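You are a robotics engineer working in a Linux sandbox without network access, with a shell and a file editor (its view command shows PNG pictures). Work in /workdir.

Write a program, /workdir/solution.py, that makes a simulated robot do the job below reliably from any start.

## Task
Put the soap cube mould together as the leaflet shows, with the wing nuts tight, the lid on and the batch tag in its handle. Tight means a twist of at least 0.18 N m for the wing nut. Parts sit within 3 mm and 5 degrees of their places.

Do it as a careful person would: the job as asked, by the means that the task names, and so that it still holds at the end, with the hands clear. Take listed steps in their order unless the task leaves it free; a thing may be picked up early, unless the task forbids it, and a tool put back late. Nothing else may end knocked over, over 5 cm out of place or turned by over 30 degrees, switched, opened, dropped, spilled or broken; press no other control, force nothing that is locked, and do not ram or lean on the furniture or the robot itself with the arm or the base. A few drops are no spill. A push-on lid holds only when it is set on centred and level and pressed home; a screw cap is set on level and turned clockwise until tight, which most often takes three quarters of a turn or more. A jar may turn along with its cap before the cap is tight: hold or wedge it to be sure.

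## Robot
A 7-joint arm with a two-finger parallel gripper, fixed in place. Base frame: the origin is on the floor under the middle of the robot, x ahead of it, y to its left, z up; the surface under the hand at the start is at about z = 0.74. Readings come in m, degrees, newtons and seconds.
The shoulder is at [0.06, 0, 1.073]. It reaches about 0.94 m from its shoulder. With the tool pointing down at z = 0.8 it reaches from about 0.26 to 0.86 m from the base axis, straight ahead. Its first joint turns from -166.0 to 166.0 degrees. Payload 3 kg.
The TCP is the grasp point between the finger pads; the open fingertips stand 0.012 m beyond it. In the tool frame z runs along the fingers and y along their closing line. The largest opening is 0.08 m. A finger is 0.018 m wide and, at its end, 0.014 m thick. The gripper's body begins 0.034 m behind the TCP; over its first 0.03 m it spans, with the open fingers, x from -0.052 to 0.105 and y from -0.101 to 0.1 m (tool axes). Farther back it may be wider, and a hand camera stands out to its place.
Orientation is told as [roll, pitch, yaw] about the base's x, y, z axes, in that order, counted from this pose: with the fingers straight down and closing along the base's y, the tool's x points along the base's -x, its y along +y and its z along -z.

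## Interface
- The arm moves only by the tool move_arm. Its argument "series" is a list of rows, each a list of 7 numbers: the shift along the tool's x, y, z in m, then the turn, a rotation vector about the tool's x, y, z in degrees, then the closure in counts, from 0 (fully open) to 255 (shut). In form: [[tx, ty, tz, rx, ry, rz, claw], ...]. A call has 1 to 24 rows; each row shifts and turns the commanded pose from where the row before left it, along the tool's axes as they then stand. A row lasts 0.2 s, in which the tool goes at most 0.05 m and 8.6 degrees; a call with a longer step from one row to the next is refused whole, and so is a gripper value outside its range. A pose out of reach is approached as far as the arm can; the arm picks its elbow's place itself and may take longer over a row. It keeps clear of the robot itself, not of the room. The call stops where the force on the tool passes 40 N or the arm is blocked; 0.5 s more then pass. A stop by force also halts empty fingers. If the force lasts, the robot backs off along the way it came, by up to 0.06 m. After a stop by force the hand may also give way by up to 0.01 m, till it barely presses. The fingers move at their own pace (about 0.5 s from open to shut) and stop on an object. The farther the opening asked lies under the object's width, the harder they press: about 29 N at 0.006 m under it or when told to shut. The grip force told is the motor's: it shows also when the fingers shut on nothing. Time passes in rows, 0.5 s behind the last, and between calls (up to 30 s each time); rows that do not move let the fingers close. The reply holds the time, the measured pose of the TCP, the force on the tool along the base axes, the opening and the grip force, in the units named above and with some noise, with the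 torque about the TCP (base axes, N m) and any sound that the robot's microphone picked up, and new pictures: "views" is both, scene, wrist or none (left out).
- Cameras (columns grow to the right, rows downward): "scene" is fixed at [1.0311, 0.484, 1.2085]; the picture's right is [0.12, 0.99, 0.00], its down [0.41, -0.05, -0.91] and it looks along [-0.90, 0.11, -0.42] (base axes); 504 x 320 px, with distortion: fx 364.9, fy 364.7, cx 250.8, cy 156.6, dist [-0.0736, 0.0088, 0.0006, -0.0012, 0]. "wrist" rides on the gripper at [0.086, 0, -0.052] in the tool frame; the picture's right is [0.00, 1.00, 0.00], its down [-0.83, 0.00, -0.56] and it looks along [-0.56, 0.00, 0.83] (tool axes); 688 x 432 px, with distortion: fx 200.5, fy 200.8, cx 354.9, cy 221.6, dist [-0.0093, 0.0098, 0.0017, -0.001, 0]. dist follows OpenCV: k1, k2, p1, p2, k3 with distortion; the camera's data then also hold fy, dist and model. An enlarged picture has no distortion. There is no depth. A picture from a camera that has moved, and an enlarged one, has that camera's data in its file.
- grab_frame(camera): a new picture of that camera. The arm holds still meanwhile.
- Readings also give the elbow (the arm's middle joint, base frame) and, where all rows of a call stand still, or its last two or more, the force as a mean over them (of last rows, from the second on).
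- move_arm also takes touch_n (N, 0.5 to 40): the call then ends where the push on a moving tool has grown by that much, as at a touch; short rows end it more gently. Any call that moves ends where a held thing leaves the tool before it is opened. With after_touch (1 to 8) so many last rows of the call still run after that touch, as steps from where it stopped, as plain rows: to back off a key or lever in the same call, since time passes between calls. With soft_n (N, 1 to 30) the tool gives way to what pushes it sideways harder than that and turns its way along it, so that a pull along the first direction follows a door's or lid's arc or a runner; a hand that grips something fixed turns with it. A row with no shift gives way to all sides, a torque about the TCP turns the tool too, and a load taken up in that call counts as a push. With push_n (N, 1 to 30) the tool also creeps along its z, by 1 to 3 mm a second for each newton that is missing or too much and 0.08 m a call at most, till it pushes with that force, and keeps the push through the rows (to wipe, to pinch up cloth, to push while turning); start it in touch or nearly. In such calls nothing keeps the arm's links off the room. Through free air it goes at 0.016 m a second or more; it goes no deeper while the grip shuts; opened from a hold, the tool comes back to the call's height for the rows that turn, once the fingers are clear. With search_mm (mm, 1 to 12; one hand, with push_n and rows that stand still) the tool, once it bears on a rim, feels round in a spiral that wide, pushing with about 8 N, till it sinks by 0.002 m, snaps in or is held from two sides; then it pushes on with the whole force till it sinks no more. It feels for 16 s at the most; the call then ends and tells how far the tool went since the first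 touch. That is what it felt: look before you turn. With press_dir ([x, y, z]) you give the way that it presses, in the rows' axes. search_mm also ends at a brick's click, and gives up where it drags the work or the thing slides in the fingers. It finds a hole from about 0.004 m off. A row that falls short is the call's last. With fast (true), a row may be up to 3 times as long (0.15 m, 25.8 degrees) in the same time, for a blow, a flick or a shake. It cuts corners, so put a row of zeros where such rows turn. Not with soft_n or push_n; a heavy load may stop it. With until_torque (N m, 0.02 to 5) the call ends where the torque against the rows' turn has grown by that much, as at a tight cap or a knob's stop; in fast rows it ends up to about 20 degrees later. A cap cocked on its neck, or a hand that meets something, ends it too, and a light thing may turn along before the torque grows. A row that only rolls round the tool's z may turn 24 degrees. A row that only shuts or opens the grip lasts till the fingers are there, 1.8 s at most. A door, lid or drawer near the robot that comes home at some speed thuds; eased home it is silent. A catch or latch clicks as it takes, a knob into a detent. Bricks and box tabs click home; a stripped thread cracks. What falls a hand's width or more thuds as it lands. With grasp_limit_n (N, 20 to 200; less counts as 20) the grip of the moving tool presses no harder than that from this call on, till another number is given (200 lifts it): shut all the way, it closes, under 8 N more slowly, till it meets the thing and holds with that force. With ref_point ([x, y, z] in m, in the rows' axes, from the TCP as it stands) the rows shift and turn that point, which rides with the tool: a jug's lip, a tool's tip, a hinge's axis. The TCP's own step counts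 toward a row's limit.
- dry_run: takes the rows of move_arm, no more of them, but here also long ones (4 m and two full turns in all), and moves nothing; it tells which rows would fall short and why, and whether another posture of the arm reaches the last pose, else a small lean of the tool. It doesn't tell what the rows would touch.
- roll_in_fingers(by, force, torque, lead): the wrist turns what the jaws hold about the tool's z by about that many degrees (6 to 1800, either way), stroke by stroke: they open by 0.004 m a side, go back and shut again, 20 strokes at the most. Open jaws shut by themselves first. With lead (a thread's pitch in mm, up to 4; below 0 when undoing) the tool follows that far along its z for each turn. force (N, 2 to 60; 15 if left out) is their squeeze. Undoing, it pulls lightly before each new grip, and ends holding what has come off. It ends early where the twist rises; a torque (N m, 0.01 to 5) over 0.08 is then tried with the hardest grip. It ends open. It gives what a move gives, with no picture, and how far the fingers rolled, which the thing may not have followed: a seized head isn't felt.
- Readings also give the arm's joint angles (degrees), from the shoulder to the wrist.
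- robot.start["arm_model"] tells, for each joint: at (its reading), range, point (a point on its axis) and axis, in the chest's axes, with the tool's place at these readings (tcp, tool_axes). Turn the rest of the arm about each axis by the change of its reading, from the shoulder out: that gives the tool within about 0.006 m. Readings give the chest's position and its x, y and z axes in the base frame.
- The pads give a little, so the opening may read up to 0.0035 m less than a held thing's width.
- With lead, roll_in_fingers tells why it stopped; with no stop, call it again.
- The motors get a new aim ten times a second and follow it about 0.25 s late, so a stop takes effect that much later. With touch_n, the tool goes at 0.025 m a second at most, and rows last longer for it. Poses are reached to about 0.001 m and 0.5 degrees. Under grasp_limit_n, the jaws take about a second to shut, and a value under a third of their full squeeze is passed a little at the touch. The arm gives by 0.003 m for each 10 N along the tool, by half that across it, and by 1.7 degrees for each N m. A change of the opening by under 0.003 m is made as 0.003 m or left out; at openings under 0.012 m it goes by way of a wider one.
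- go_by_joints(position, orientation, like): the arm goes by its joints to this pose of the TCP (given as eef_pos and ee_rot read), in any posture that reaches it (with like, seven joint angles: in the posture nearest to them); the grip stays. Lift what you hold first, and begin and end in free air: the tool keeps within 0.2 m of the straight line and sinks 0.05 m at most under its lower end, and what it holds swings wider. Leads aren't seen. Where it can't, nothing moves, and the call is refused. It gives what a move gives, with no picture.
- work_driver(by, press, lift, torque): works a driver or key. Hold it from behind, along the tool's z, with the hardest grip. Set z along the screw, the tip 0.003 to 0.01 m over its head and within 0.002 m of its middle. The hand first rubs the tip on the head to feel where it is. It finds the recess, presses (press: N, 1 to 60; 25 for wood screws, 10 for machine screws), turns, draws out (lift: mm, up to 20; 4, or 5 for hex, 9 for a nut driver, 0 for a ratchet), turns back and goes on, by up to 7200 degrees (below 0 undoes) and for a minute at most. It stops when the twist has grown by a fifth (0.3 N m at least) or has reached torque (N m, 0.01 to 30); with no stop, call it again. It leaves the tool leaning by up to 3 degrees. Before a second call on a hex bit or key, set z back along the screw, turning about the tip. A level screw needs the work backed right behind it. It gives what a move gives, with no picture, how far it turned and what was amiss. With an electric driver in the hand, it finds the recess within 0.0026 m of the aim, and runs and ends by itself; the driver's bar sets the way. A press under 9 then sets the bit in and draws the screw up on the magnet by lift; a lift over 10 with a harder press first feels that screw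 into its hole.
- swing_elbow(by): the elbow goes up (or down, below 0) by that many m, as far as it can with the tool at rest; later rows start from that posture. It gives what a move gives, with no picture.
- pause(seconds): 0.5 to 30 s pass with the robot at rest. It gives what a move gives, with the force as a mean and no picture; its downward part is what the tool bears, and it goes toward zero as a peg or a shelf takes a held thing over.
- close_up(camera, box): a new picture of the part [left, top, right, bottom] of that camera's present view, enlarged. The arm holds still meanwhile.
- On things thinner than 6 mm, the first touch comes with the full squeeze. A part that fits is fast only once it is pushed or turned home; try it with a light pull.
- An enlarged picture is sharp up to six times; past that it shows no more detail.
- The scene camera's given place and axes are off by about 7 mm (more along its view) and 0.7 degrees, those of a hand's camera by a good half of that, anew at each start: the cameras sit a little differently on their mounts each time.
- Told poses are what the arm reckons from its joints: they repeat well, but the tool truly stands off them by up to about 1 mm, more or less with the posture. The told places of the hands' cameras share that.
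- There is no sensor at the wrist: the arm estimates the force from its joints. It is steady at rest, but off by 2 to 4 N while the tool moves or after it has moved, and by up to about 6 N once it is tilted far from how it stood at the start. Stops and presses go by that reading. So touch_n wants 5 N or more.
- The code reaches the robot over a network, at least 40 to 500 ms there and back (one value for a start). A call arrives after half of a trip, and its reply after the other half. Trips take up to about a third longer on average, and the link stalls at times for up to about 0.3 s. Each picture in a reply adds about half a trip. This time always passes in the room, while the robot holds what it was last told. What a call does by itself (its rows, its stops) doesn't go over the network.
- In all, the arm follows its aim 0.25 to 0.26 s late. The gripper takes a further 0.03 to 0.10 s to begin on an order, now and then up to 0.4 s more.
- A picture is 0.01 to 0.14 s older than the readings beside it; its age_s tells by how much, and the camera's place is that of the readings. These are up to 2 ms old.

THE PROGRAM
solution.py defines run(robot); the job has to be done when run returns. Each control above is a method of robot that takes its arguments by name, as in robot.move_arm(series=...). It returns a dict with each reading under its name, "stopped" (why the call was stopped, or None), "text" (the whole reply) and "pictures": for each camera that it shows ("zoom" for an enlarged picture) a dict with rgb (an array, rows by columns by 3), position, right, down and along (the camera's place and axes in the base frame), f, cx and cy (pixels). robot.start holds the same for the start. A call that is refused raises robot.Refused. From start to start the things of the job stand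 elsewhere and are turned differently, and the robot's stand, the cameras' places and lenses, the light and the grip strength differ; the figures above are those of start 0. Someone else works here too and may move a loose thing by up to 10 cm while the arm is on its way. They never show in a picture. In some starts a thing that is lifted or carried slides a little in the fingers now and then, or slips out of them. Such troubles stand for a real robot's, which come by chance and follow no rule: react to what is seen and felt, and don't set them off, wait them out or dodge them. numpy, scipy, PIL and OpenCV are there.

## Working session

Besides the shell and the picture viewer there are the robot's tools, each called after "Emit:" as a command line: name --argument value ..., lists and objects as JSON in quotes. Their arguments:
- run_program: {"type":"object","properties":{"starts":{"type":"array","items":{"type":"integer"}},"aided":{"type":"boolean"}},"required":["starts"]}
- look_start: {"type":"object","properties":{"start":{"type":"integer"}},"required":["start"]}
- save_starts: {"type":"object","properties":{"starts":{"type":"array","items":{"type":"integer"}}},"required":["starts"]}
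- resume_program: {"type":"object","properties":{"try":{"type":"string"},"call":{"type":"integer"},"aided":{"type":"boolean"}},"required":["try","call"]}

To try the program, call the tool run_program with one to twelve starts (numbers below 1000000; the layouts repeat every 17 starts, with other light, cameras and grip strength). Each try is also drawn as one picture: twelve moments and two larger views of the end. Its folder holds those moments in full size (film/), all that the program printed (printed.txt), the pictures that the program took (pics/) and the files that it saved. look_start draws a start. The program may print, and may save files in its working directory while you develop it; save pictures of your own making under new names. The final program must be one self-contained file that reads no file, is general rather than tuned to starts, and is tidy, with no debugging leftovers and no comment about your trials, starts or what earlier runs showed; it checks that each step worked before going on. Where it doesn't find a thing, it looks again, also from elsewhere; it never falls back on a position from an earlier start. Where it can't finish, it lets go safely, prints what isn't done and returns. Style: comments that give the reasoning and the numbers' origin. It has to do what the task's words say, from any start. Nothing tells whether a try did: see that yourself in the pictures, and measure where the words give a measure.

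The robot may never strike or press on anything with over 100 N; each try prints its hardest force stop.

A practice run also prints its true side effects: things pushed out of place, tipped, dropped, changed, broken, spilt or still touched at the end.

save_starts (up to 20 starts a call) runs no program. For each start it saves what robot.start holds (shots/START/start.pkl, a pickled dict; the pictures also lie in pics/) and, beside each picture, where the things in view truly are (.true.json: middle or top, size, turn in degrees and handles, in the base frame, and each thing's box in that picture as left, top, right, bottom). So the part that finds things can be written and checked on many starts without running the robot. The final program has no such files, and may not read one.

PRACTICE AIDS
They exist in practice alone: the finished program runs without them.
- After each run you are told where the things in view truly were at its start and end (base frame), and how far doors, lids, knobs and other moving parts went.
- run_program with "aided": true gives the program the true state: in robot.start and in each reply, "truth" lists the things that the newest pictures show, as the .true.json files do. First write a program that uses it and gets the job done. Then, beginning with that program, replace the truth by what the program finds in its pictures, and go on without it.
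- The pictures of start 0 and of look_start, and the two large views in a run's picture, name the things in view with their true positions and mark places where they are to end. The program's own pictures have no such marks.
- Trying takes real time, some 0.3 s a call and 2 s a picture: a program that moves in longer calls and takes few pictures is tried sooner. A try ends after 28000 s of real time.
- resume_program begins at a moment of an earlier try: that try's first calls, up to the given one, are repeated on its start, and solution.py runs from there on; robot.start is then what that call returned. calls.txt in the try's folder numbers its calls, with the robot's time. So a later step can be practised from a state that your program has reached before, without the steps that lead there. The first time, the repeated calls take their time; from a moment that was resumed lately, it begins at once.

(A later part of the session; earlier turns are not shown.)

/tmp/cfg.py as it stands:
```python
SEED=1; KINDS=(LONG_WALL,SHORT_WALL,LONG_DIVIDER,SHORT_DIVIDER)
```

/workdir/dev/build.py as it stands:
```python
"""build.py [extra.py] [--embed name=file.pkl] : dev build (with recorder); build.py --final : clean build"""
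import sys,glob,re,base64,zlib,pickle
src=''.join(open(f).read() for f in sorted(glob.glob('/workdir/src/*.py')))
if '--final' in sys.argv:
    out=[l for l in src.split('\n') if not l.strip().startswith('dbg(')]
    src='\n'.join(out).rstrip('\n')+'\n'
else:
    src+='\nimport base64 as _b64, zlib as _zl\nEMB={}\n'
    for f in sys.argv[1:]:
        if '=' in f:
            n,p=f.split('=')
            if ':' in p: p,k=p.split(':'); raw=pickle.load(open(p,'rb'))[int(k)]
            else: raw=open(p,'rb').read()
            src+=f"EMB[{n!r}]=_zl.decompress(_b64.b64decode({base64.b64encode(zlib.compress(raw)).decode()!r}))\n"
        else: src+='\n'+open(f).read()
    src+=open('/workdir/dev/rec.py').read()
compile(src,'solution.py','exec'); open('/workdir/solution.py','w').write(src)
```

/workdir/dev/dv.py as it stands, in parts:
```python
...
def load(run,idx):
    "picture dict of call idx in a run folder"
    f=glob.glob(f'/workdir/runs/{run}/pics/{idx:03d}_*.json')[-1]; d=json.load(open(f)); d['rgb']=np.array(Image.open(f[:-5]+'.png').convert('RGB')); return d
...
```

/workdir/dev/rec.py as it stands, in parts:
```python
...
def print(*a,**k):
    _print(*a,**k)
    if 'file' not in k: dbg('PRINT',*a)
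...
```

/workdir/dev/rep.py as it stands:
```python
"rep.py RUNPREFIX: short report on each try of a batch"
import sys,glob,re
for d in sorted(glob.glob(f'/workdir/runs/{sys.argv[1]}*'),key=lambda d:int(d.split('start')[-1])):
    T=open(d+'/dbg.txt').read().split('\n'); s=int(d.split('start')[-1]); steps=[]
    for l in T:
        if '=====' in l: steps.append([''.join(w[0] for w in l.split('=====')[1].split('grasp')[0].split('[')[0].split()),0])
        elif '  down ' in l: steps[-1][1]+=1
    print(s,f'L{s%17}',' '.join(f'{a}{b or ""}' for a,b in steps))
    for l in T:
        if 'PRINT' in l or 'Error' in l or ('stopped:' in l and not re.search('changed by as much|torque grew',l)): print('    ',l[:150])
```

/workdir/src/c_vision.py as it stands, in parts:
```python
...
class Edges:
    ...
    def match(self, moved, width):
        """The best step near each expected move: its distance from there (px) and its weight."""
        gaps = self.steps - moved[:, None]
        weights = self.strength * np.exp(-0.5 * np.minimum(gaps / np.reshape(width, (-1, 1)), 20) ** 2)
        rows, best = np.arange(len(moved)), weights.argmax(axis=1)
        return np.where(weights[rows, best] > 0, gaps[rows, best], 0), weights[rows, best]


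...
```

```bash
cd /workdir && cat dev/resume.py; ls dev/x_*.py; cat dev/x_resume.py 2>/dev/null; cat dev/x_inject.py; cat dev/cfg.py
```

```text
"""resume.py RUN CALL [extra.py] : builds a solution that goes on from a saved state (CALL must be a key of states.pkl; without CALL lists them)"""
import sys,glob,pickle,subprocess
d=sorted(glob.glob(f'/workdir/runs/{sys.argv[1]}*'))[0]; S=pickle.load(open(d+'/states.pkl','rb'))
if len(sys.argv)<3: print({k:pickle.loads(v)['left'] for k,v in S.items()}); sys.exit()
pickle.dump(pickle.load(open(d+'/rec.pkl','rb'))[0][2],open('/tmp/st.pkl','wb'))
F=pickle.loads(S[int(sys.argv[2])]).get('fixtures')
if F is None:
    exec(open('/workdir/dev/dv.py').read()); arm,bench,L=restore(sys.argv[1],min(S)); add_fixtures(sys.argv[1],arm,bench,L); F=[(p.shape.name,p.shape.size,p.place) for p in bench.fixtures]
pickle.dump(F,open('/tmp/fx.pkl','wb'))
subprocess.run(['python3','/workdir/dev/build.py','start=/tmp/st.pkl',f'state={d}/states.pkl:{sys.argv[2]}','fixtures=/tmp/fx.pkl','/workdir/dev/x_boot.py',*sys.argv[3:]])
dev/x_aided.py
dev/x_boot.py
dev/x_coll.py
dev/x_data.py
dev/x_drift.py
dev/x_drop.py
dev/x_fly.py
dev/x_inject.py
dev/x_mast.py
dev/x_n.py
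dev/x_prec.py
dev/x_side.py
dev/x_survey.py
dev/x_t.py
dev/x_t1.py
dev/x_topple.py
dev/x_twist.py
dev/x_wall.py
def drop_on_way(arm,target,f,speed=.2):
    arm.rise(); a=arm.aim; b=arm.overhead(target); d=b[:3,3]-a[:3,3]
    dy=np.clip(wrap(tool_yaw(b)-tool_yaw(a)),-arm.wrist_room(a)+10,arm.wrist_room(a)-10)
    P=lambda u: arm.within_reach(shift(*(a[:3,3]+u*d))@turn('z',u*dy)@pose(rotation=a[:3,:3]))
    n=int(max(3,np.linalg.norm(d)/(.2*speed),abs(dy)/7)); path=[P((k+1)/n) for k in range(n)]
    steps=[to_step(inv(p)@q) for p,q in zip([a,*path],path)][:24]; k=int(f*len(steps))
    op=int(round(255*(1-(arm.opening+.02)/.08)))
    r=arm.call('move_arm',series=[[*map(float,s),arm.claw if i<k else op] for i,s in enumerate(steps)])
    arm.claw=op; arm._read(r); arm.aim=arm.tool; arm.load=None; dbg('INJECTED DROP',round(f,2))

def drop_rising(arm,h):
    a=arm.aim; n=max(1,int(round(h/.03))); path=[arm.within_reach(raised(a,.03*(k+1))) for k in range(min(n+1,6))]
    steps=[to_step(inv(p)@q) for p,q in zip([a,*path],path)]
    op=int(round(255*(1-(arm.opening+.012)/.08)))
    r=arm.call('move_arm',series=[[*map(float,s),arm.claw if i<n-1 else op] for i,s in enumerate(steps)])
    arm.claw=op; arm._read(r); arm.aim=arm.tool; arm.load=None; dbg('INJECTED DROP',n)
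TRIES=5
def run(robot):
    arm=Arm(robot); bench=Bench(arm); todo=[*WALLS_AND_DIVIDERS,*BARS,NUTS[0],*LID_AND_TAG]
    rng=np.random.default_rng(int(abs(arm.tool[0,3])*1e4)+SEED)
    pending=[]
    for sh in KINDS:
        if sh is None: sh=(LONG_WALL,SHORT_WALL)[rng.integers(2)]
        pending.append(rng.choice([s for s in todo if s.shape is sh and s not in pending]))
    _bring=Bench.bring
    def bring(self,shape,in_hand,place):
        if todo[0] in pending:
            pending.remove(todo[0]); load=arm.load; u=rng.random(); goal=bench.base@place@inv(in_hand)
            if u<.55 and shape is not NUT: drop_rising(arm,rng.uniform(.02,.16))
            elif u<.88: drop_on_way(arm,goal,rng.uniform(.05,.9))
            else:
                arm.travel(arm.within_reach(raised(goal,.02))); arm.jaws(arm.opening+.012); dbg('INJECTED DROP over seat')
            arm.jaws(0); arm.load=load; raise Trouble('injected '+shape.name)
        return _bring(self,shape,in_hand,place)
    Bench.bring=bring
    arm.unhook(); bench.find_base(); bench.calibrate(); bench.first_survey()
    while todo:
        try: work(arm,bench,todo)
        except Trouble as e:
            print('GAVE UP',todo[0].shape.name,e); let_go(arm); s=todo.pop(0); KIT[s.shape]-=1
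            if s.shape in (LONG_WALL,SHORT_WALL,LID,BAR): break
    let_go(arm)
SEED=8
KINDS=(None,LONG_DIVIDER,LONG_DIVIDER,SHORT_DIVIDER,BAR,NUT,LID,TAG)
```

```bash
cd /workdir && python3 dev/rep.py 065 | cut -c1-170; n=$(grep -n "missed the wing nut" runs/065_start144/dbg.txt | head -1 | cut -d: -f1); sed -n "$((n-22)),$((n+52))p" runs/065_start144/dbg.txt | grep -v "mould again\|  mat \|survey" | cut -c1-165
```

```text
143 L7 mr-006 lw3 lw2 sw2 sw2 ld2 ld3 sd2 sd2 sd2 sd2 cb1 cb1 n n n n n n n n n n n n
     [537|416]    stopped: the held thing left the tool; the commanded pose is now the measured o [-37.3   0.4   2.9] [ 0.1  -3.08  0.26] 0.0
     [549|435] PRINT a wing nut has swivelled in the fingers; looking again
     [883|749] PRINT no wing nut was found; looking again
     [933|810] PRINT no wing nut was found; looking again
     [983|871] PRINT no wing nut was found; looking again
     [1041|956] PRINT no wing nut was found; looking again
     [1091|1017] PRINT no wing nut was found; looking again
     [1141|1078] PRINT no wing nut was found; looking again
     [1199|1163] PRINT no wing nut was found; looking again
     [1257|1248] PRINT Stopped: no wing nut was found. Not done: wing nut, lid, batch tag.
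     [1257|1248] PRINT real s 3735 cpu 632
144 L8 mr-006 lw2 lw2 sw2 sw2 ld2 ld2 sd sd2 sd2 sd2 sd2 cb1 cb1 n n n n n n n n n l1 bt2
     [225|212]    stopped: stopped in row 5: the held thing left the tool; the commanded pose is  [-0.3 -0.4 -0.6] [0.11 0.15 0.06] 0.0
     [225|212] PRINT the arm was stopped on its way: stopped in row 5: the held thing left the tool; the commanded pose is now the measured one; looking ag
     [682|541] PRINT the fingers missed the wing nut; looking again
     [877|725]    stopped: a row fell short [-0.9 -1.8  1.1] [0.05 0.14 0.15] 40.7
     [877|725] PRINT the hand met something over a wing nut; looking again
     [917|784]    stopped: a row fell short [-0.8 -0.6 -0.3] [0.07 0.03 0.08] 40.7
     [917|784] PRINT the hand met something over a wing nut; looking again
     [960|843]    stopped: a row fell short [ 1.  -1.  -0.5] [ 0.16  0.25 -0.05] 40.7
     [960|843] PRINT the hand met something over a wing nut; looking again
     [1006|902]    stopped: the held thing left the tool; the commanded pose is now the measured o [ 0.8 -2.8  0. ] [0.18 0.27 0.07] 0.0
     [1006|902] PRINT the arm was stopped on its way: the held thing left the tool; the commanded pose is now the measured one; looking again
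     [1212|1052] PRINT real s 3778 cpu 604
145 L9 mr-006 lw2 lw lw2 sw2 sw2 ld2 ld2 sd2 sd2 sd2 sd2 cb1 cb1 n n n n l l1 bt2
     [88|165]    stopped: stopped in row 4: the held thing left the tool; the commanded pose is  [ 0.8  0.3 -1. ] [-0.12  0.25  0.  ] 0.0
     [88|165] PRINT the fingers missed the long wall; looking again
     [921|760] PRINT the fingers missed the lid; looking again
     [1008|797] PRINT real s 3072 cpu 386
146 L10 mr-006 lw3 lw3 sw2 sw2 ld2 ld2 sd2 sd2 sd2 sd sd2 cb1 acb1 cb1 n n n n n n l1 bt2
     [315|243]    stopped: stopped in row 4: the held thing left the tool; the commanded pose is  [ 0.  -0.1 -2. ] [0.02 0.18 0.02] 0.0
     [315|243] PRINT the fingers missed the short divider; looking again
     [691|583]    stopped: the held thing left the tool; the commanded pose is now the measured o [-3.6  2.4 -2.2] [-0.12 -0.15  0.09] 0.0
     [691|583] PRINT the arm was stopped on its way: the held thing left the tool; the commanded pose is now the measured one; looking again
     [870|766] PRINT a wing nut is not where it was set down; looking again
     [1086|941] PRINT real s 3287 cpu 473
147 L11 mr-006 lw2 lw2 sw2 sw2 ld2 ld2 sd2 sd2 sd2 sd2 cb1 acb2 cb1 n n n n l1 bt2
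     [870|613] PRINT real s 2802 cpu 298
148 L12 mr-006 lw2 lw2 sw2 sw2 ld2 ld2 sd2 sd2 sd2 sd2 cb1 cb1 n n n n n l1 bt2
     [636|488] PRINT the arm found no way to a pose; looking again
     [964|738] PRINT real s 3057 cpu 383
149 L13 mr-006 lw2 lw2 sw2 sw2 ld2 ld2 sd2 sd2 sd2 sd2 cb1 cb1 n n n n l1 bt bt2
     [867|622] PRINT the batch tag is not where it was; looking again
     [925|658] PRINT real s 2913 cpu 318
150 L14 mr-006 lw3 lw2 sw2 sw2 ld2 ld2 sd sd2 sd2 sd2 sd2 cb1 cb1 n n n n l1 bt2
     [224|214] PRINT the short divider is not where it was; looking again
     [569|463]    stopped: stopped in row 2: the held thing left the tool; the commanded pose is  [ 0.1 -1.9 -0.1] [ 0.3  -0.01  0.25] 19.6
     [982|731] PRINT real s 3143 cpu 365
151 L15 mr-006 lw3 lw2 sw2 sw2 ld2 ld2 sd2 sd2 sd2 sd2 cb1 cb1 n n n n n l1 bt2
     [746|566]    stopped: the held thing left the tool; the commanded pose is now the measured o [-0.7  1.   2.7] [-0.12 -0.19  0.29] 0.0
     [758|585] PRINT the wing nut is not seen in the hand; looking again
     [990|784] PRINT real s 2948 cpu 393
152 L16 mr-006 lw2 lw2 sw2 sw2 ld2 ld2 sd2 sd sd2 sd2 sd2 cb cb1 cb2 n n n n n l1 bt2
     [251|221]    stopped: stopped in row 4: the held thing left the tool; the commanded pose is  [ 0.9 -0.9 -0.4] [-0.03  0.24  0.11] 0.0
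     [251|221] PRINT the fingers missed the short divider; looking again
     [377|330]    stopped: stopped in row 4: the held thing left the tool; the commanded pose is  [ 0.9 -1.4 -0.1] [ 0.24  0.04 -0.02] 0.0
     [377|330] PRINT the fingers missed the clamp bar; looking again
     [595|510]    stopped: stopped in row 3: the held thing left the tool; the commanded pose is  [ 0.4 -1.3  0.8] [0.06 0.13 0.03] 20.0
     [953|787]    stopped: stopped in row 4: the held thing left the tool; the commanded pose is  [ 1.1 -1.9 -0.8] [ 0.22  0.12 -0.01] 0.0
     [966|806] PRINT the wing nut is not seen in the hand; looking again
     [1084|891]    stopped: stopped in row 3: the held thing left the tool; the commanded pose is  [ 0.6 -1.7  0.1] [ 0.13  0.12 -0.14] 19.6
     [1140|931] PRINT real s 3338 cpu 457
153 L0 mr-006 lw2 lw2 sw2 sw2 ld2 ld2 sd2 sd dsdb losdofTsT dsdb dsdb dsdb dsdb dsdb dsdb losdofTsT sd2 sd sd sd2 sd2 cb1 acb1 cb1 n n n n l1 bt2
     [251|221]    stopped: stopped in row 5: the held thing left the tool; the commanded pose is  [ 1.9 -0.3  0.1] [ 0.12  0.29 -0.01] 0.0
     [251|221] PRINT the arm was stopped on its way: stopped in row 5: the held thing left the tool; the commanded pose is now the measured one; looking ag
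     [313|293]    stopped: stopped in row 4: the held thing left the tool; the commanded pose is  [ 1.5 -0.4  0. ] [ 0.17  0.3  -0.12] 28.9
     [313|293] PRINT the fingers missed the short divider; looking again
     [421|481] PRINT no grasp on the short divider serves at its seat; looking again
     [553|692] PRINT the short divider is not where it was; looking again
     [593|737]    stopped: stopped in row 4: the held thing left the tool; the commanded pose is  [-1.3 -0.9  0.4] [ 0.18  0.07 -0.1 ] 0.0
     [593|737] PRINT the fingers missed the short divider; looking again
     [1220|1175] PRINT real s 3494 cpu 473
154 L1 mr-006 lw2 lw3 sw2 sw2 ld2 ld2 sd2 sd2 sd2 sd2 cb1 cb1 n n n n l1 bt2
     [686|491]    stopped: stopped in row 1: the held thing left the tool; the commanded pose is  [-0.8 -1.5  1.4] [ 0.16 -0.19 -0.11] 20.1
     [688|491]    stopped: stopped in row 3: the held thing left the tool; the commanded pose is  [-0.5 -1.6  1.3] [ 0.04 -0.11  0.12] 20.1
     [863|607] PRINT real s 2825 cpu 292
[572|467]   in hand [-0.05  0.43 -0.79  0.05 -0.04  0.  ]
[574|467]    stopped: stopped in row 4: the force on the tool changed by as much as was aske [ 1.4 -1.9  0.4] [0.28 0.33 0.03] 31.5
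[574|467]   on stud [-0.21  0.06  8.07 -0.05 -0.14 -0.01] [ 1.4 -1.9  0.4]
[577|467]   turned  [-0.27  0.6   6.97  0.25 -0.04  0.09] [-1.2 -1.4  1. ] [0.01 0.27 0.05]
[586|491]   nut [-24.69 636.96 836.77] tilt 0.47 xtilt 0.3 yaw 93.46 low 836.7 0.85
[636|491]    stopped: stopped in row 7: the torque grew by the amount asked; the commanded p [-1.4 -1.8  0.1] [0.19 0.09 0.26] 18.6
[637|491]   free [0.12 0.43 0.09] 160.7
[638|491]    stopped: stopped in row 11: the torque grew by the amount asked; the commanded  [ 0.9 -1.1 -0.1] [0.15 0.33 0.4 ] 19.1
[638|491]   tight True stroke 10 lean 0 [0.15 0.33 0.4 ] [ 0.9 -1.1 -0.1] 146.6 19.1
[646|515]   nut [-24.69 637.06 829.55] tilt 0.63 xtilt -0.08 yaw -172.73 low 829.45 0.85
[646|515] ===== nut [-0.12  0.07] pitch 0.0 yaws 356.23 92.23 t 1198.0
[646|515]   right nut 33.0 tilt -123.58 leans 15 -45 swing 30 [-31.37 512.97 749.48]
[650|516]   over nut [ 0.68 -0.14 -0.    0.   -0.    0.32] 0.88
[654|516]   at nut [-0.45  0.16  1.89  0.12  0.1  -0.09] [ 0.2 -1.3  1.6]
[656|516]   lifted 31.5 [ 0.6 -1.5 -1.9]
[661|516]    stopped: stopped in row 6: the force on the tool changed by as much as was aske [-0.5 -1.2 -0.2] [0.05 0.04 0.26] 31.5
[661|516]   set down [ 0.29 -0.11  1.06  0.04  0.    0.06] [-0.5 -1.2 -0.2]
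[671|540]   nut [-43.74 506.16 758.12] tilt 96.59 xtilt 17.2 yaw 111.07 low 749.55 0.77
[671|540]   shift nut 18.99 tilt 1.05 leans 25 then 45 swing 60 [272.63 513.79 749.48]
[676|541]   over nut [ 0.75 -1.38 -0.   -0.   -0.    0.03] 0.79
[680|541]   at nut [-0.17  0.48 -0.54  0.06 -0.    0.12] [3.6 0.5 0.4]
[682|541]   lifted 0.0 [ 1.4 -0.4 -0.6]
[682|541] PRINT the fingers missed the wing nut; looking again
[694|572]   nut [-35.24 785.1  845.31] tilt 114.86 xtilt -31.73 yaw 17.43 low 828.7 0.43
[712|575] spots [ 139. -121.] [-139. -197.] [-127. -211.]
[719|599]   nut [240.82 586.54 750.31] tilt 0.82 xtilt -0.21 yaw -54.15 low 750.19 0.73
[727|623]   nut [-43.36 506.09 758.43] tilt 96.23 xtilt 14.6 yaw 110.59 low 749.89 0.76
[727|623] ===== nut [-0.12  0.07] pitch 0.0 yaws 356.2 92.2 t 1396.0
[727|623]   right nut 16.28 tilt 0.21 leans 35 -35 swing 60 [240.75 498.1  749.48]
[732|624]   over nut [ 0.29 -0.6   0.   -0.    0.   -1.31] 0.82
[736|624]   at nut [ 0.04  0.1   0.27  0.14  0.1  -0.06] [ 1.7 -0.1  1.4]
[738|624]   lifted 15.2 [ 2.4 -0.3  0.2]
[743|624]    stopped: stopped in row 5: the force on the tool changed by as much as was aske [ 0.7 -0.5  1.5] [0.2  0.27 0.31] 15.2
[743|624]   set down [ 0.25  0.45 -0.31  0.    0.1   0.28] [ 0.7 -0.5  1.5]
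[753|648]   nut [240.38 499.02 750.21] tilt 0.45 xtilt -0.41 yaw 6.35 low 750.14 0.8
[758|649]   over nut [ 0.17 -0.94 -0.    0.    0.    0.17] 0.77
[762|649]   at nut [ 0.18 -0.03  0.21  0.1   0.1   0.12] [ 0.7 -0.8  0.1]
[764|649]   lifted 31.7 [ 0.2 -0.1  0.1]
[771|650]   mould [-0.58  0.5   0.48 -0.04 -0.06 -0.03] 0.84 | part [-0.25  0.03 -0.07 -0.03 -0.06 -0.05] 0.89 93
[771|651]   mould [-0.57  0.5   0.48 -0.04 -0.06 -0.03] 0.84 | part [-0.26  0.03 -0.04 -0.03 -0.29 -0.05] 0.89 93
[771|651]   in hand [ 0.04 -0.26  0.07 -0.06 -0.03  0.05]
[773|651]    stopped: stopped in row 5: the force on the tool changed by as much as was aske [-0.9 -0.9  1.4] [0.08 0.15 0.15] 31.7
[773|651]   on stud [ 0.03 -0.05  7.69  0.14 -0.03  0.25] [-0.9 -0.9  1.4]
[776|651]   turned  [-0.23  0.45  7.09  0.34  0.17 -0.45] [ 0.  -4.3  0.8] [0.16 0.06 0.06]
[785|675]   nut [-25.12 777.32 836.67] tilt 0.84 xtilt -0.68 yaw -87.86 low 836.55 0.82
[835|675]    stopped: stopped in row 11: the torque grew by the amount asked; the commanded  [ 0.5 -1.3  0.3] [0.31 0.28 0.52] 17.7
[836|675]   free [0.28 0.14 0.16] 142.0
[837|675]    stopped: stopped in row 12: the torque grew by the amount asked; the commanded  [-0.2 -0.9 -0.1] [0.22 0.08 0.8 ] 19.8
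[837|675]   tight True stroke 10 lean 0 [0.22 0.08 0.8 ] [-0.2 -0.9 -0.1] 128.6 19.8
[845|699]   nut [-24.52 777.68 830.08] tilt 0.7 xtilt 0.7 yaw -9.4 low 829.98 0.84
[845|699] ===== nut [ 0.12 -0.07] pitch 0.0 yaws 335.48 71.48 t 1670.9
[845|699]   shift nut 31.96 tilt -96.23 leans 0 then 50 swing 180 [-127.48  560.81  749.48]
[849|700]   over nut [ 0.3  -0.3   0.    0.   -0.    1.88] 0.79
[853|700]    stopped: stopped in row 6: the force on the tool changed by as much as was aske [ 1.7 -3.   1.5] [0.4  0.28 0.14] 40.9
[853|700]   at nut [-0.21 -0.14  0.79 -0.    0.1   0.18] [ 1.7 -3.   1.5]
[855|700]   lifted 30.6 [-0.1 -2.2 -0.6]
[860|700]    stopped: stopped in row 6: the force on the tool changed by as much as was aske [ 0.8 -1.8  2.6] [0.08 0.21 0.13] 30.6
[860|700]   set down [ 0.08 -0.19  0.18 -0.1   0.1  -0.11] [ 0.8 -1.8  2.6]
[870|724]   nut [-113.36  566.26  758.54] tilt 95.66 xtilt 17.68 yaw -70.72 low 750.13 0.75
[870|724]   right nut 31.62 tilt 95.66 leans 20 50 swing 180 [-111.36  528.87  749.48]
[875|725]   over nut [-0.97 -0.29 -0.   -0.   -0.    0.38] 0.88
[877|725]    stopped: a row fell short [-0.9 -1.8  1.1] [0.05 0.14 0.15] 40.7
[877|725] PRINT the hand met something over a wing nut; looking again
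[888|756]   nut [229.67 629.52 858.37] tilt 117.31 xtilt 57.69 yaw -144.49 low 837.1 0.41
[903|759] spots [-226. -138.] [-222. -156.] [-167.  120.] [167. 113.]
[910|783]   nut [-113.33  566.16  758.48] tilt 95.79 xtilt 17.32 yaw -71.58 low 750.05 0.7
[910|783] ===== nut [ 0.12 -0.07] pitch 0.0 yaws 335.44 71.44 t 1825.6
[910|783]   right nut 31.66 tilt 95.8 leans 20 50 swing 150 [-47.29 497.25 749.48]
[915|784]   over nut [-0.85 -0.32 -0.   -0.   -0.    1.42] 0.88
```

```bash
cd /workdir && cat > dev/ev2.py <<'E'
"ev2.py RUN a b"
import pickle,sys,glob,numpy as np,re
np.set_printoptions(precision=3,suppress=True,linewidth=200)
L=pickle.load(open(glob.glob('/workdir/runs/'+sys.argv[1]+'*')[0]+'/rec.pkl','rb'))
for i in range(int(sys.argv[2]),int(sys.argv[3])+1):
    n,k,r=L[i]
    if n=='close_up': continue
    x=[l for l in r.get('text','').split('\n') if re.match('out of|heard|stopped',l)]
    print(i,n[:4],len(k.get('series',[])) or (np.round(k.get('position',0),3),np.round(k.get('orientation',0)),np.round(k.get('like',0))) if 'refused' in r or 'series' in k else '',np.array(r.get('eef_pos',0)),r.get('ee_rot'),np.round(r.get('joint angles',0)),r.get('refused',''),*[y[:150] for y in x])
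E
python3 dev/ev2.py 065_start144 871 878; python3 dev/ev2.py 065_start144 995 1006; python3 dev/ev2.py 065_start148 632 637; grep -B4 -A12 "found no way" runs/065_start148/dbg.txt | cut -c1-130; cat dev/x_boot.py
```

```text
871 move 1 [-0.084  0.545  0.95 ] [0.1, 0.1, 153.5] [105.  12.   0. 123.   0.  46. -49.] 
872 go_b  [-0.124  0.562  0.95 ] [0.0, -19.7, 19.5] [127.  17. -15. 116. -20.  50. 106.] 
873 move 6 [-0.124  0.562  0.815] [0.0, -20.0, 19.4] [115.  31.  -4. 116. -30.  38. 117.] 
874 move 1 [-0.124  0.562  0.815] [0.0, -20.0, 19.4] [115.  31.  -4. 116. -30.  38. 117.] 
876 move 1 [-0.124  0.562  0.815] [0.0, -20.0, 19.4] [115.  31.  -4. 116. -30.  38. 117.] 
877 move 1 [-0.125  0.561  0.802] [0.0, -20.0, 19.4] [115.  33.  -4. 115. -31.  37. 118.]  out of reach, approached as far as the arm can: row 1 (row 1: the arm would meet the robot's body; short by 0.012 m and 0.0 degrees)
878 move 3 [-0.133  0.558  0.826] [0.0, -20.0, 19.3] [115.  30.  -3. 116. -30.  40. 118.] 
995 go_b  [-0.124  0.563  0.95 ] [-0.1, -15.1, 18.5] [121.  17. -10. 116. -16.  50. 104.] 
996 move 6 [-0.124  0.562  0.814] [-0.1, -15.1, 18.5] [115.  31.  -5. 116. -22.  35. 111.] 
997 move 1 [-0.124  0.562  0.814] [-0.1, -15.1, 18.5] [115.  31.  -5. 116. -22.  35. 111.] 
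999 move 1 [-0.124  0.562  0.814] [-0.1, -15.1, 18.5] [115.  31.  -5. 116. -22.  35. 111.] 
1000 move 1 [-0.124  0.562  0.789] [-0.1, -15.1, 20.0] [114.  34.  -4. 116. -25.  33. 112.] 
1001 move 5 [-0.125  0.562  0.769] [-0.1, -15.1, 20.0] [114.  37.  -4. 115. -25.  31. 113.] 
1002 move 6 [-0.125  0.562  0.763] [0.0, -15.0, 20.0] [114.  38.  -4. 115. -25.  30. 113.] 
1003 move 1 [-0.125  0.562  0.763] [0.1, -15.0, 20.0] [114.  38.  -4. 115. -25.  30. 113.] 
1004 move 4 [-0.124  0.562  0.787] [0.0, -15.0, 20.0] [114.  34.  -4. 116. -25.  32. 112.] 
1005 move 6 [-0.124  0.562  0.949] [-0.1, -15.0, 20.0] [111.  16.   0. 116. -20.  50. 105.] 
1006 go_b  [-0.11   0.542  0.939] [-0.2, -0.9, 56.3] [ 99.  13.   9. 123.  -4.  44.  54.]  stopped: the held thing left the tool; the commanded pose is now the measured one
632 move 1 [0.66  0.504 0.761] [0.1, 0.0, 176.6] [  38.   71.    3.   51.   -3.   58. -135.] 
633 move 4 [0.66  0.503 0.786] [0.1, 0.0, 176.6] [  38.   67.    3.   54.   -3.   59. -135.] 
634 move 6 [0.66  0.502 0.95 ] [0.1, -0.1, 176.6] [  37.   54.    5.   53.   -4.   73. -135.] 
635 go_b (array([0.613, 0.569, 0.95 ]), array([  0.,  35., -63.]), array([ 45.,  70., -10.,  56.,  54.,  57.,  74.])) 0 None 0 it found no way there; nothing moved
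636 go_b (array([0.613, 0.569, 0.95 ]), array([  0.,  35., -63.]), np.int64(0)) 0 None 0 it found no way there; nothing moved
637 go_b  [0.66  0.503 0.95 ] [0.1, 0.0, 176.6] [  37.   54.    5.   53.   -4.   73. -135.] 
[623|487]   right nut 32.19 tilt -36.92 leans 0 -35 swing 120 [612.02 571.01 749.06]
[627|488]   over nut [-0.33 -0.22  0.   -0.   -0.   -0.61] 0.84
[631|488]   at nut [ 0.12 -0.57 -0.84 -0.1   0.   -0.14] [-1.6  0.8  0.5]
[633|488]   lifted 30.5 [-0.4 -0.4 -0.9]
[636|488] PRINT the arm found no way to a pose; looking again
[646|495]   mould again [ 0.59 -0.85  0.01 -0.11 -0.15  0.02] [np.float64(0.86), np.float64(0.86), np.float64(0.26), np.float64(0.
[652|519]   nut [ 91.38 696.29 849.08] tilt 115.3 xtilt 62.49 yaw -65.09 low 827.92 0.4
[667|520]   mat [0.6  0.03 0.   0.   0.   0.02]
[667|522] spots [ 440. -118.] [442.  42.] [160. 122.]
[674|546]   nut [651.52 501.01 745.41] tilt 38.22 xtilt -13.45 yaw 86.55 low 740.37 0.84
[682|570]   nut [652.14 660.   744.99] tilt 29.97 xtilt -27.68 yaw 19.3 low 740.91 0.79
[682|570] survey 5 views, missing []
[682|570] ===== nut [-0.12  0.07] pitch 0.0 yaws 347.38 83.38 t 1288.8
[682|570]   right nut 32.15 tilt 36.89 leans 0 35 swing -60 [356.68 410.89 749.06]
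[687|571]   over nut [-0.34 -0.13  0.   -0.   -0.    0.27] 0.85
[691|571]   at nut [ 0.6  -0.17 -0.31 -0.1  -0.    0.22] [ 0.4 -0.7  0.2]
[693|571]   lifted 30.7 [-0.7 -0.6 -0.8]
def boot(robot):
    st=_pk.loads(EMB['start']); now=robot.start
    robot.start=st; 
    for p,sh in zip(('wrist','scene'),((432,688,3),(320,504,3))): st['pictures'][p]['rgb']=np.zeros(sh)
    arm=Arm(robot); arm._read(now); arm.aim=arm.tool
    d=_pk.loads(EMB['state']); arm.mount,arm.room_camera,arm.claw=d['mount'],d['room'],d['claw']
    S={s.name:s for s in (BASE,LONG_WALL,SHORT_WALL,LONG_DIVIDER,SHORT_DIVIDER,BAR,LID,TAG,NUT)}
    bench=Bench(arm); bench.base=d['base']; bench.mat=raised(d['base'],-.02); bench.white=d['white']; bench.built=[Part(S[n],p,s) for n,p,s in d['built']]; bench.loose=[Part(S[n],p) for n,p in d['loose'] if n!='wing nut']
    for p,f in zip([q for q in bench.loose],[f for (n,_),f in zip(d['loose'],d.get('fallen',[False]*99)) if n!='wing nut']): p.fallen=f
    for n,size,p in _pk.loads(EMB['fixtures']):
        sh=TABLE_SLAB if n=='table' else BAR_REST if n=='rest' else next(r for r in RACKS.values() if abs(r.size[0]-size[0])<.001) if n=='rack' else draw_plain(n,size/MM,25)
        bench.fixtures.append(Part(sh,p))
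    bench.table=bench.fixtures[1]; bench.mat=raised(bench.fixtures[0].place,MAT_THICKNESS)@shift(y=.0615); bench.mat[2,3]=bench.base[2,3]-.02
    return arm,bench,[*WALLS_AND_DIVIDERS,*BARS,*NUTS,*LID_AND_TAG][-d['left']:]
def run(robot):
    arm,bench,todo=boot(robot)
    try: work(arm,bench,todo)
    except Trouble as e: print('Stopped',e,len(todo))
    let_go(arm)
```

```bash
cd /workdir && awk -F'[][|]' '$2>=250 && $2<=600' runs/065_start153/dbg.txt | grep -E "measured|=====|dragged|on top|PRINT|lifted|at ground" | cut -c1-185
```

```text
[250|221]   lifted 2.1 [0.5 1.  0.2] [0.01 0.09 0.01]
[251|221] PRINT the arm was stopped on its way: stopped in row 5: the held thing left the tool; the commanded pose is now the measured one; looking again
[287|267]   measured short divider near [436.39 573.78 771.5 ] at [408.43 608.31 763.33] tilt 89.93 yaw -89.66 fallen True 0.86
[287|267] ===== drag short divider by [-0.19 32.    0.  ] lean 0.0 yaw 150.0 at [-0.01  0.01 15.3 ]
[292|267]   on top [ 0.47 -0.72  1.03 -0.1  -0.2  -0.  ] [-1.1 -0.6  6.5]
[293|267]   dragged [ 0.37 32.49 -1.13] [-0.2 -2.9  5.4]
[305|293]   measured short divider near [408.24 640.31 763.33] at [408.79 632.16 763.42] tilt 89.8 yaw -89.94 fallen True 0.88
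[305|293] ===== lay out short divider on face True stays True grasp -53 0 0 14.6 yaw 90
[311|293]   at ground [ 0.12  0.11  4.63 -0.2   0.03 -0.14] [ 0.6 -0.7  0. ]
[313|293]   lifted 28.9 [ 1.5 -0.4  0. ] [ 0.17  0.3  -0.12]
[313|293] PRINT the fingers missed the short divider; looking again
[353|376]   measured short divider near [472.89 573.45 771.88] at [378.21 635.22 761.14] tilt 64.93 yaw 90.02 fallen True 0.87
[353|376] ===== drag short divider by [11.59 -3.1   0.  ] lean 0.0 yaw 150.0 at [-0.03  5.21 14.14]
[357|376]   on top [ 0.12 -0.05 -3.6  -0.    0.2   0.1 ] [0.7 0.9 1.5]
[358|376]   dragged [12.03 -2.92  1.2 ] [1.9 1.3 3.2]
[370|402]   measured short divider near [389.8  632.12 761.14] at [378.37 634.   761.46] tilt 64.78 yaw 89.99 fallen True 0.84
[370|402] ===== drag short divider by [11.59 -3.11  0.  ] lean 0.0 yaw 150.0 at [ 0.02  5.24 14.13]
[374|402]   on top [-0.06  0.16 -3.29  0.2  -0.2   0.  ] [-1.   0.1  2.8]
[375|402]   dragged [11.67 -2.6   1.09] [-0.4  1.1  2.3]
[387|428]   measured short divider near [389.96 630.89 761.46] at [377.9  633.7  761.06] tilt 64.83 yaw -90.0 fallen True 0.83
[387|428] ===== drag short divider by [11.59 -3.11  0.  ] lean 0.0 yaw 150.0 at [-0.01  5.23 14.13]
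[391|428]   on top [ 0.27 -0.39 -3.68  0.2  -0.   -0.1 ] [1.3 0.  1.2]
[392|428]   dragged [11.63 -2.7   1.38] [-0.7  0.1  3.8]
[404|454]   measured short divider near [389.49 630.59 761.06] at [378.12 632.94 760.71] tilt 64.88 yaw -89.98 fallen True 0.83
[404|454] ===== drag short divider by [11.59 -3.1   0.  ] lean 12.0 yaw 135.0 at [-47.39  10.12  13.69]
[408|454]   on top [ 0.78 -1.69 -2.22  0.26 -0.1   0.2 ] [-0.2  2.8  2.4]
[409|454]   dragged [12.51 -3.51  1.63] [-1.   0.5  6. ]
[421|481]   measured short divider near [389.71 629.84 760.71] at [376.52 632.33 760.71] tilt 66.53 yaw 90.03 fallen True 0.86
[421|481] PRINT no grasp on the short divider serves at its seat; looking again
[456|563]   measured short divider near [436.89 572.49 771.54] at [376.61 632.39 760.28] tilt 65.92 yaw -89.92 fallen True 0.8
[456|563] ===== drag short divider by [12.    0.02  0.  ] lean 12.0 yaw 135.0 at [-47.43   9.92  13.88]
[460|563]   on top [ 1.17 -1.06 -2.77 -0.02  0.    0.1 ] [2.  1.2 3.3]
[461|563]   dragged [12.35 -0.56  1.45] [-0.1  0.7  3.8]
[473|589]   measured short divider near [388.61 632.4  760.28] at [377.69 633.18 760.17] tilt 65.25 yaw 90.03 fallen True 0.81
[473|589] ===== drag short divider by [11.59 -3.1   0.  ] lean 12.0 yaw 135.0 at [-47.42  10.05  13.76]
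[478|589]   on top [ 0.43 -1.83 -0.36  0.38  0.    0.1 ] [0.  0.2 8.5]
[479|589]   dragged [ 9.34 -1.46  0.94] [-5.9 -0.9  7.4]
[491|617]   measured short divider near [389.29 630.08 760.17] at [384.14 631.22 764.21] tilt 89.95 yaw 90.51 fallen True 0.89
[491|617] ===== lay out short divider on face True stays True grasp -53 0 0 14.6 yaw 91
[497|617]   at ground [-0.37  0.06  4.9   0.05 -0.11  0.01] [ 0.7 -0.4  2. ]
[499|617]   lifted 43.2 [ 0.  -1.   0.7] [ 0.19  0.15 -0.03]
[522|683]   measured short divider near [665.44 436.62 752.48] at [664.85 406.61 743.12] tilt 89.78 yaw 0.33 fallen True 0.88
[522|683] ===== short divider grasp -8 0 0 42.0 yaw 0 way 180.0 fallen t 932.1
[529|683]   lifted 2.1 [-2.1  0.5  4. ] [-0.13  0.15 -0.27]
[549|691] ===== short divider grasp 0 0 0 42.0 yaw 90 way 0.0  t 993.9
[553|692] PRINT the short divider is not where it was; looking again
[586|737]   measured short divider near [433.24 605.38 771.79] at [433.56 605.45 772.23] tilt 7.55 yaw 89.99 fallen True 0.82
[586|737] ===== short divider grasp 0 0 0 42.0 yaw 90 way 0.0 fallen t 1052.2
[593|737]   lifted 0.0 [-1.3 -0.9  0.4] [ 0.18  0.07 -0.1 ]
[593|737] PRINT the fingers missed the short divider; looking again
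```

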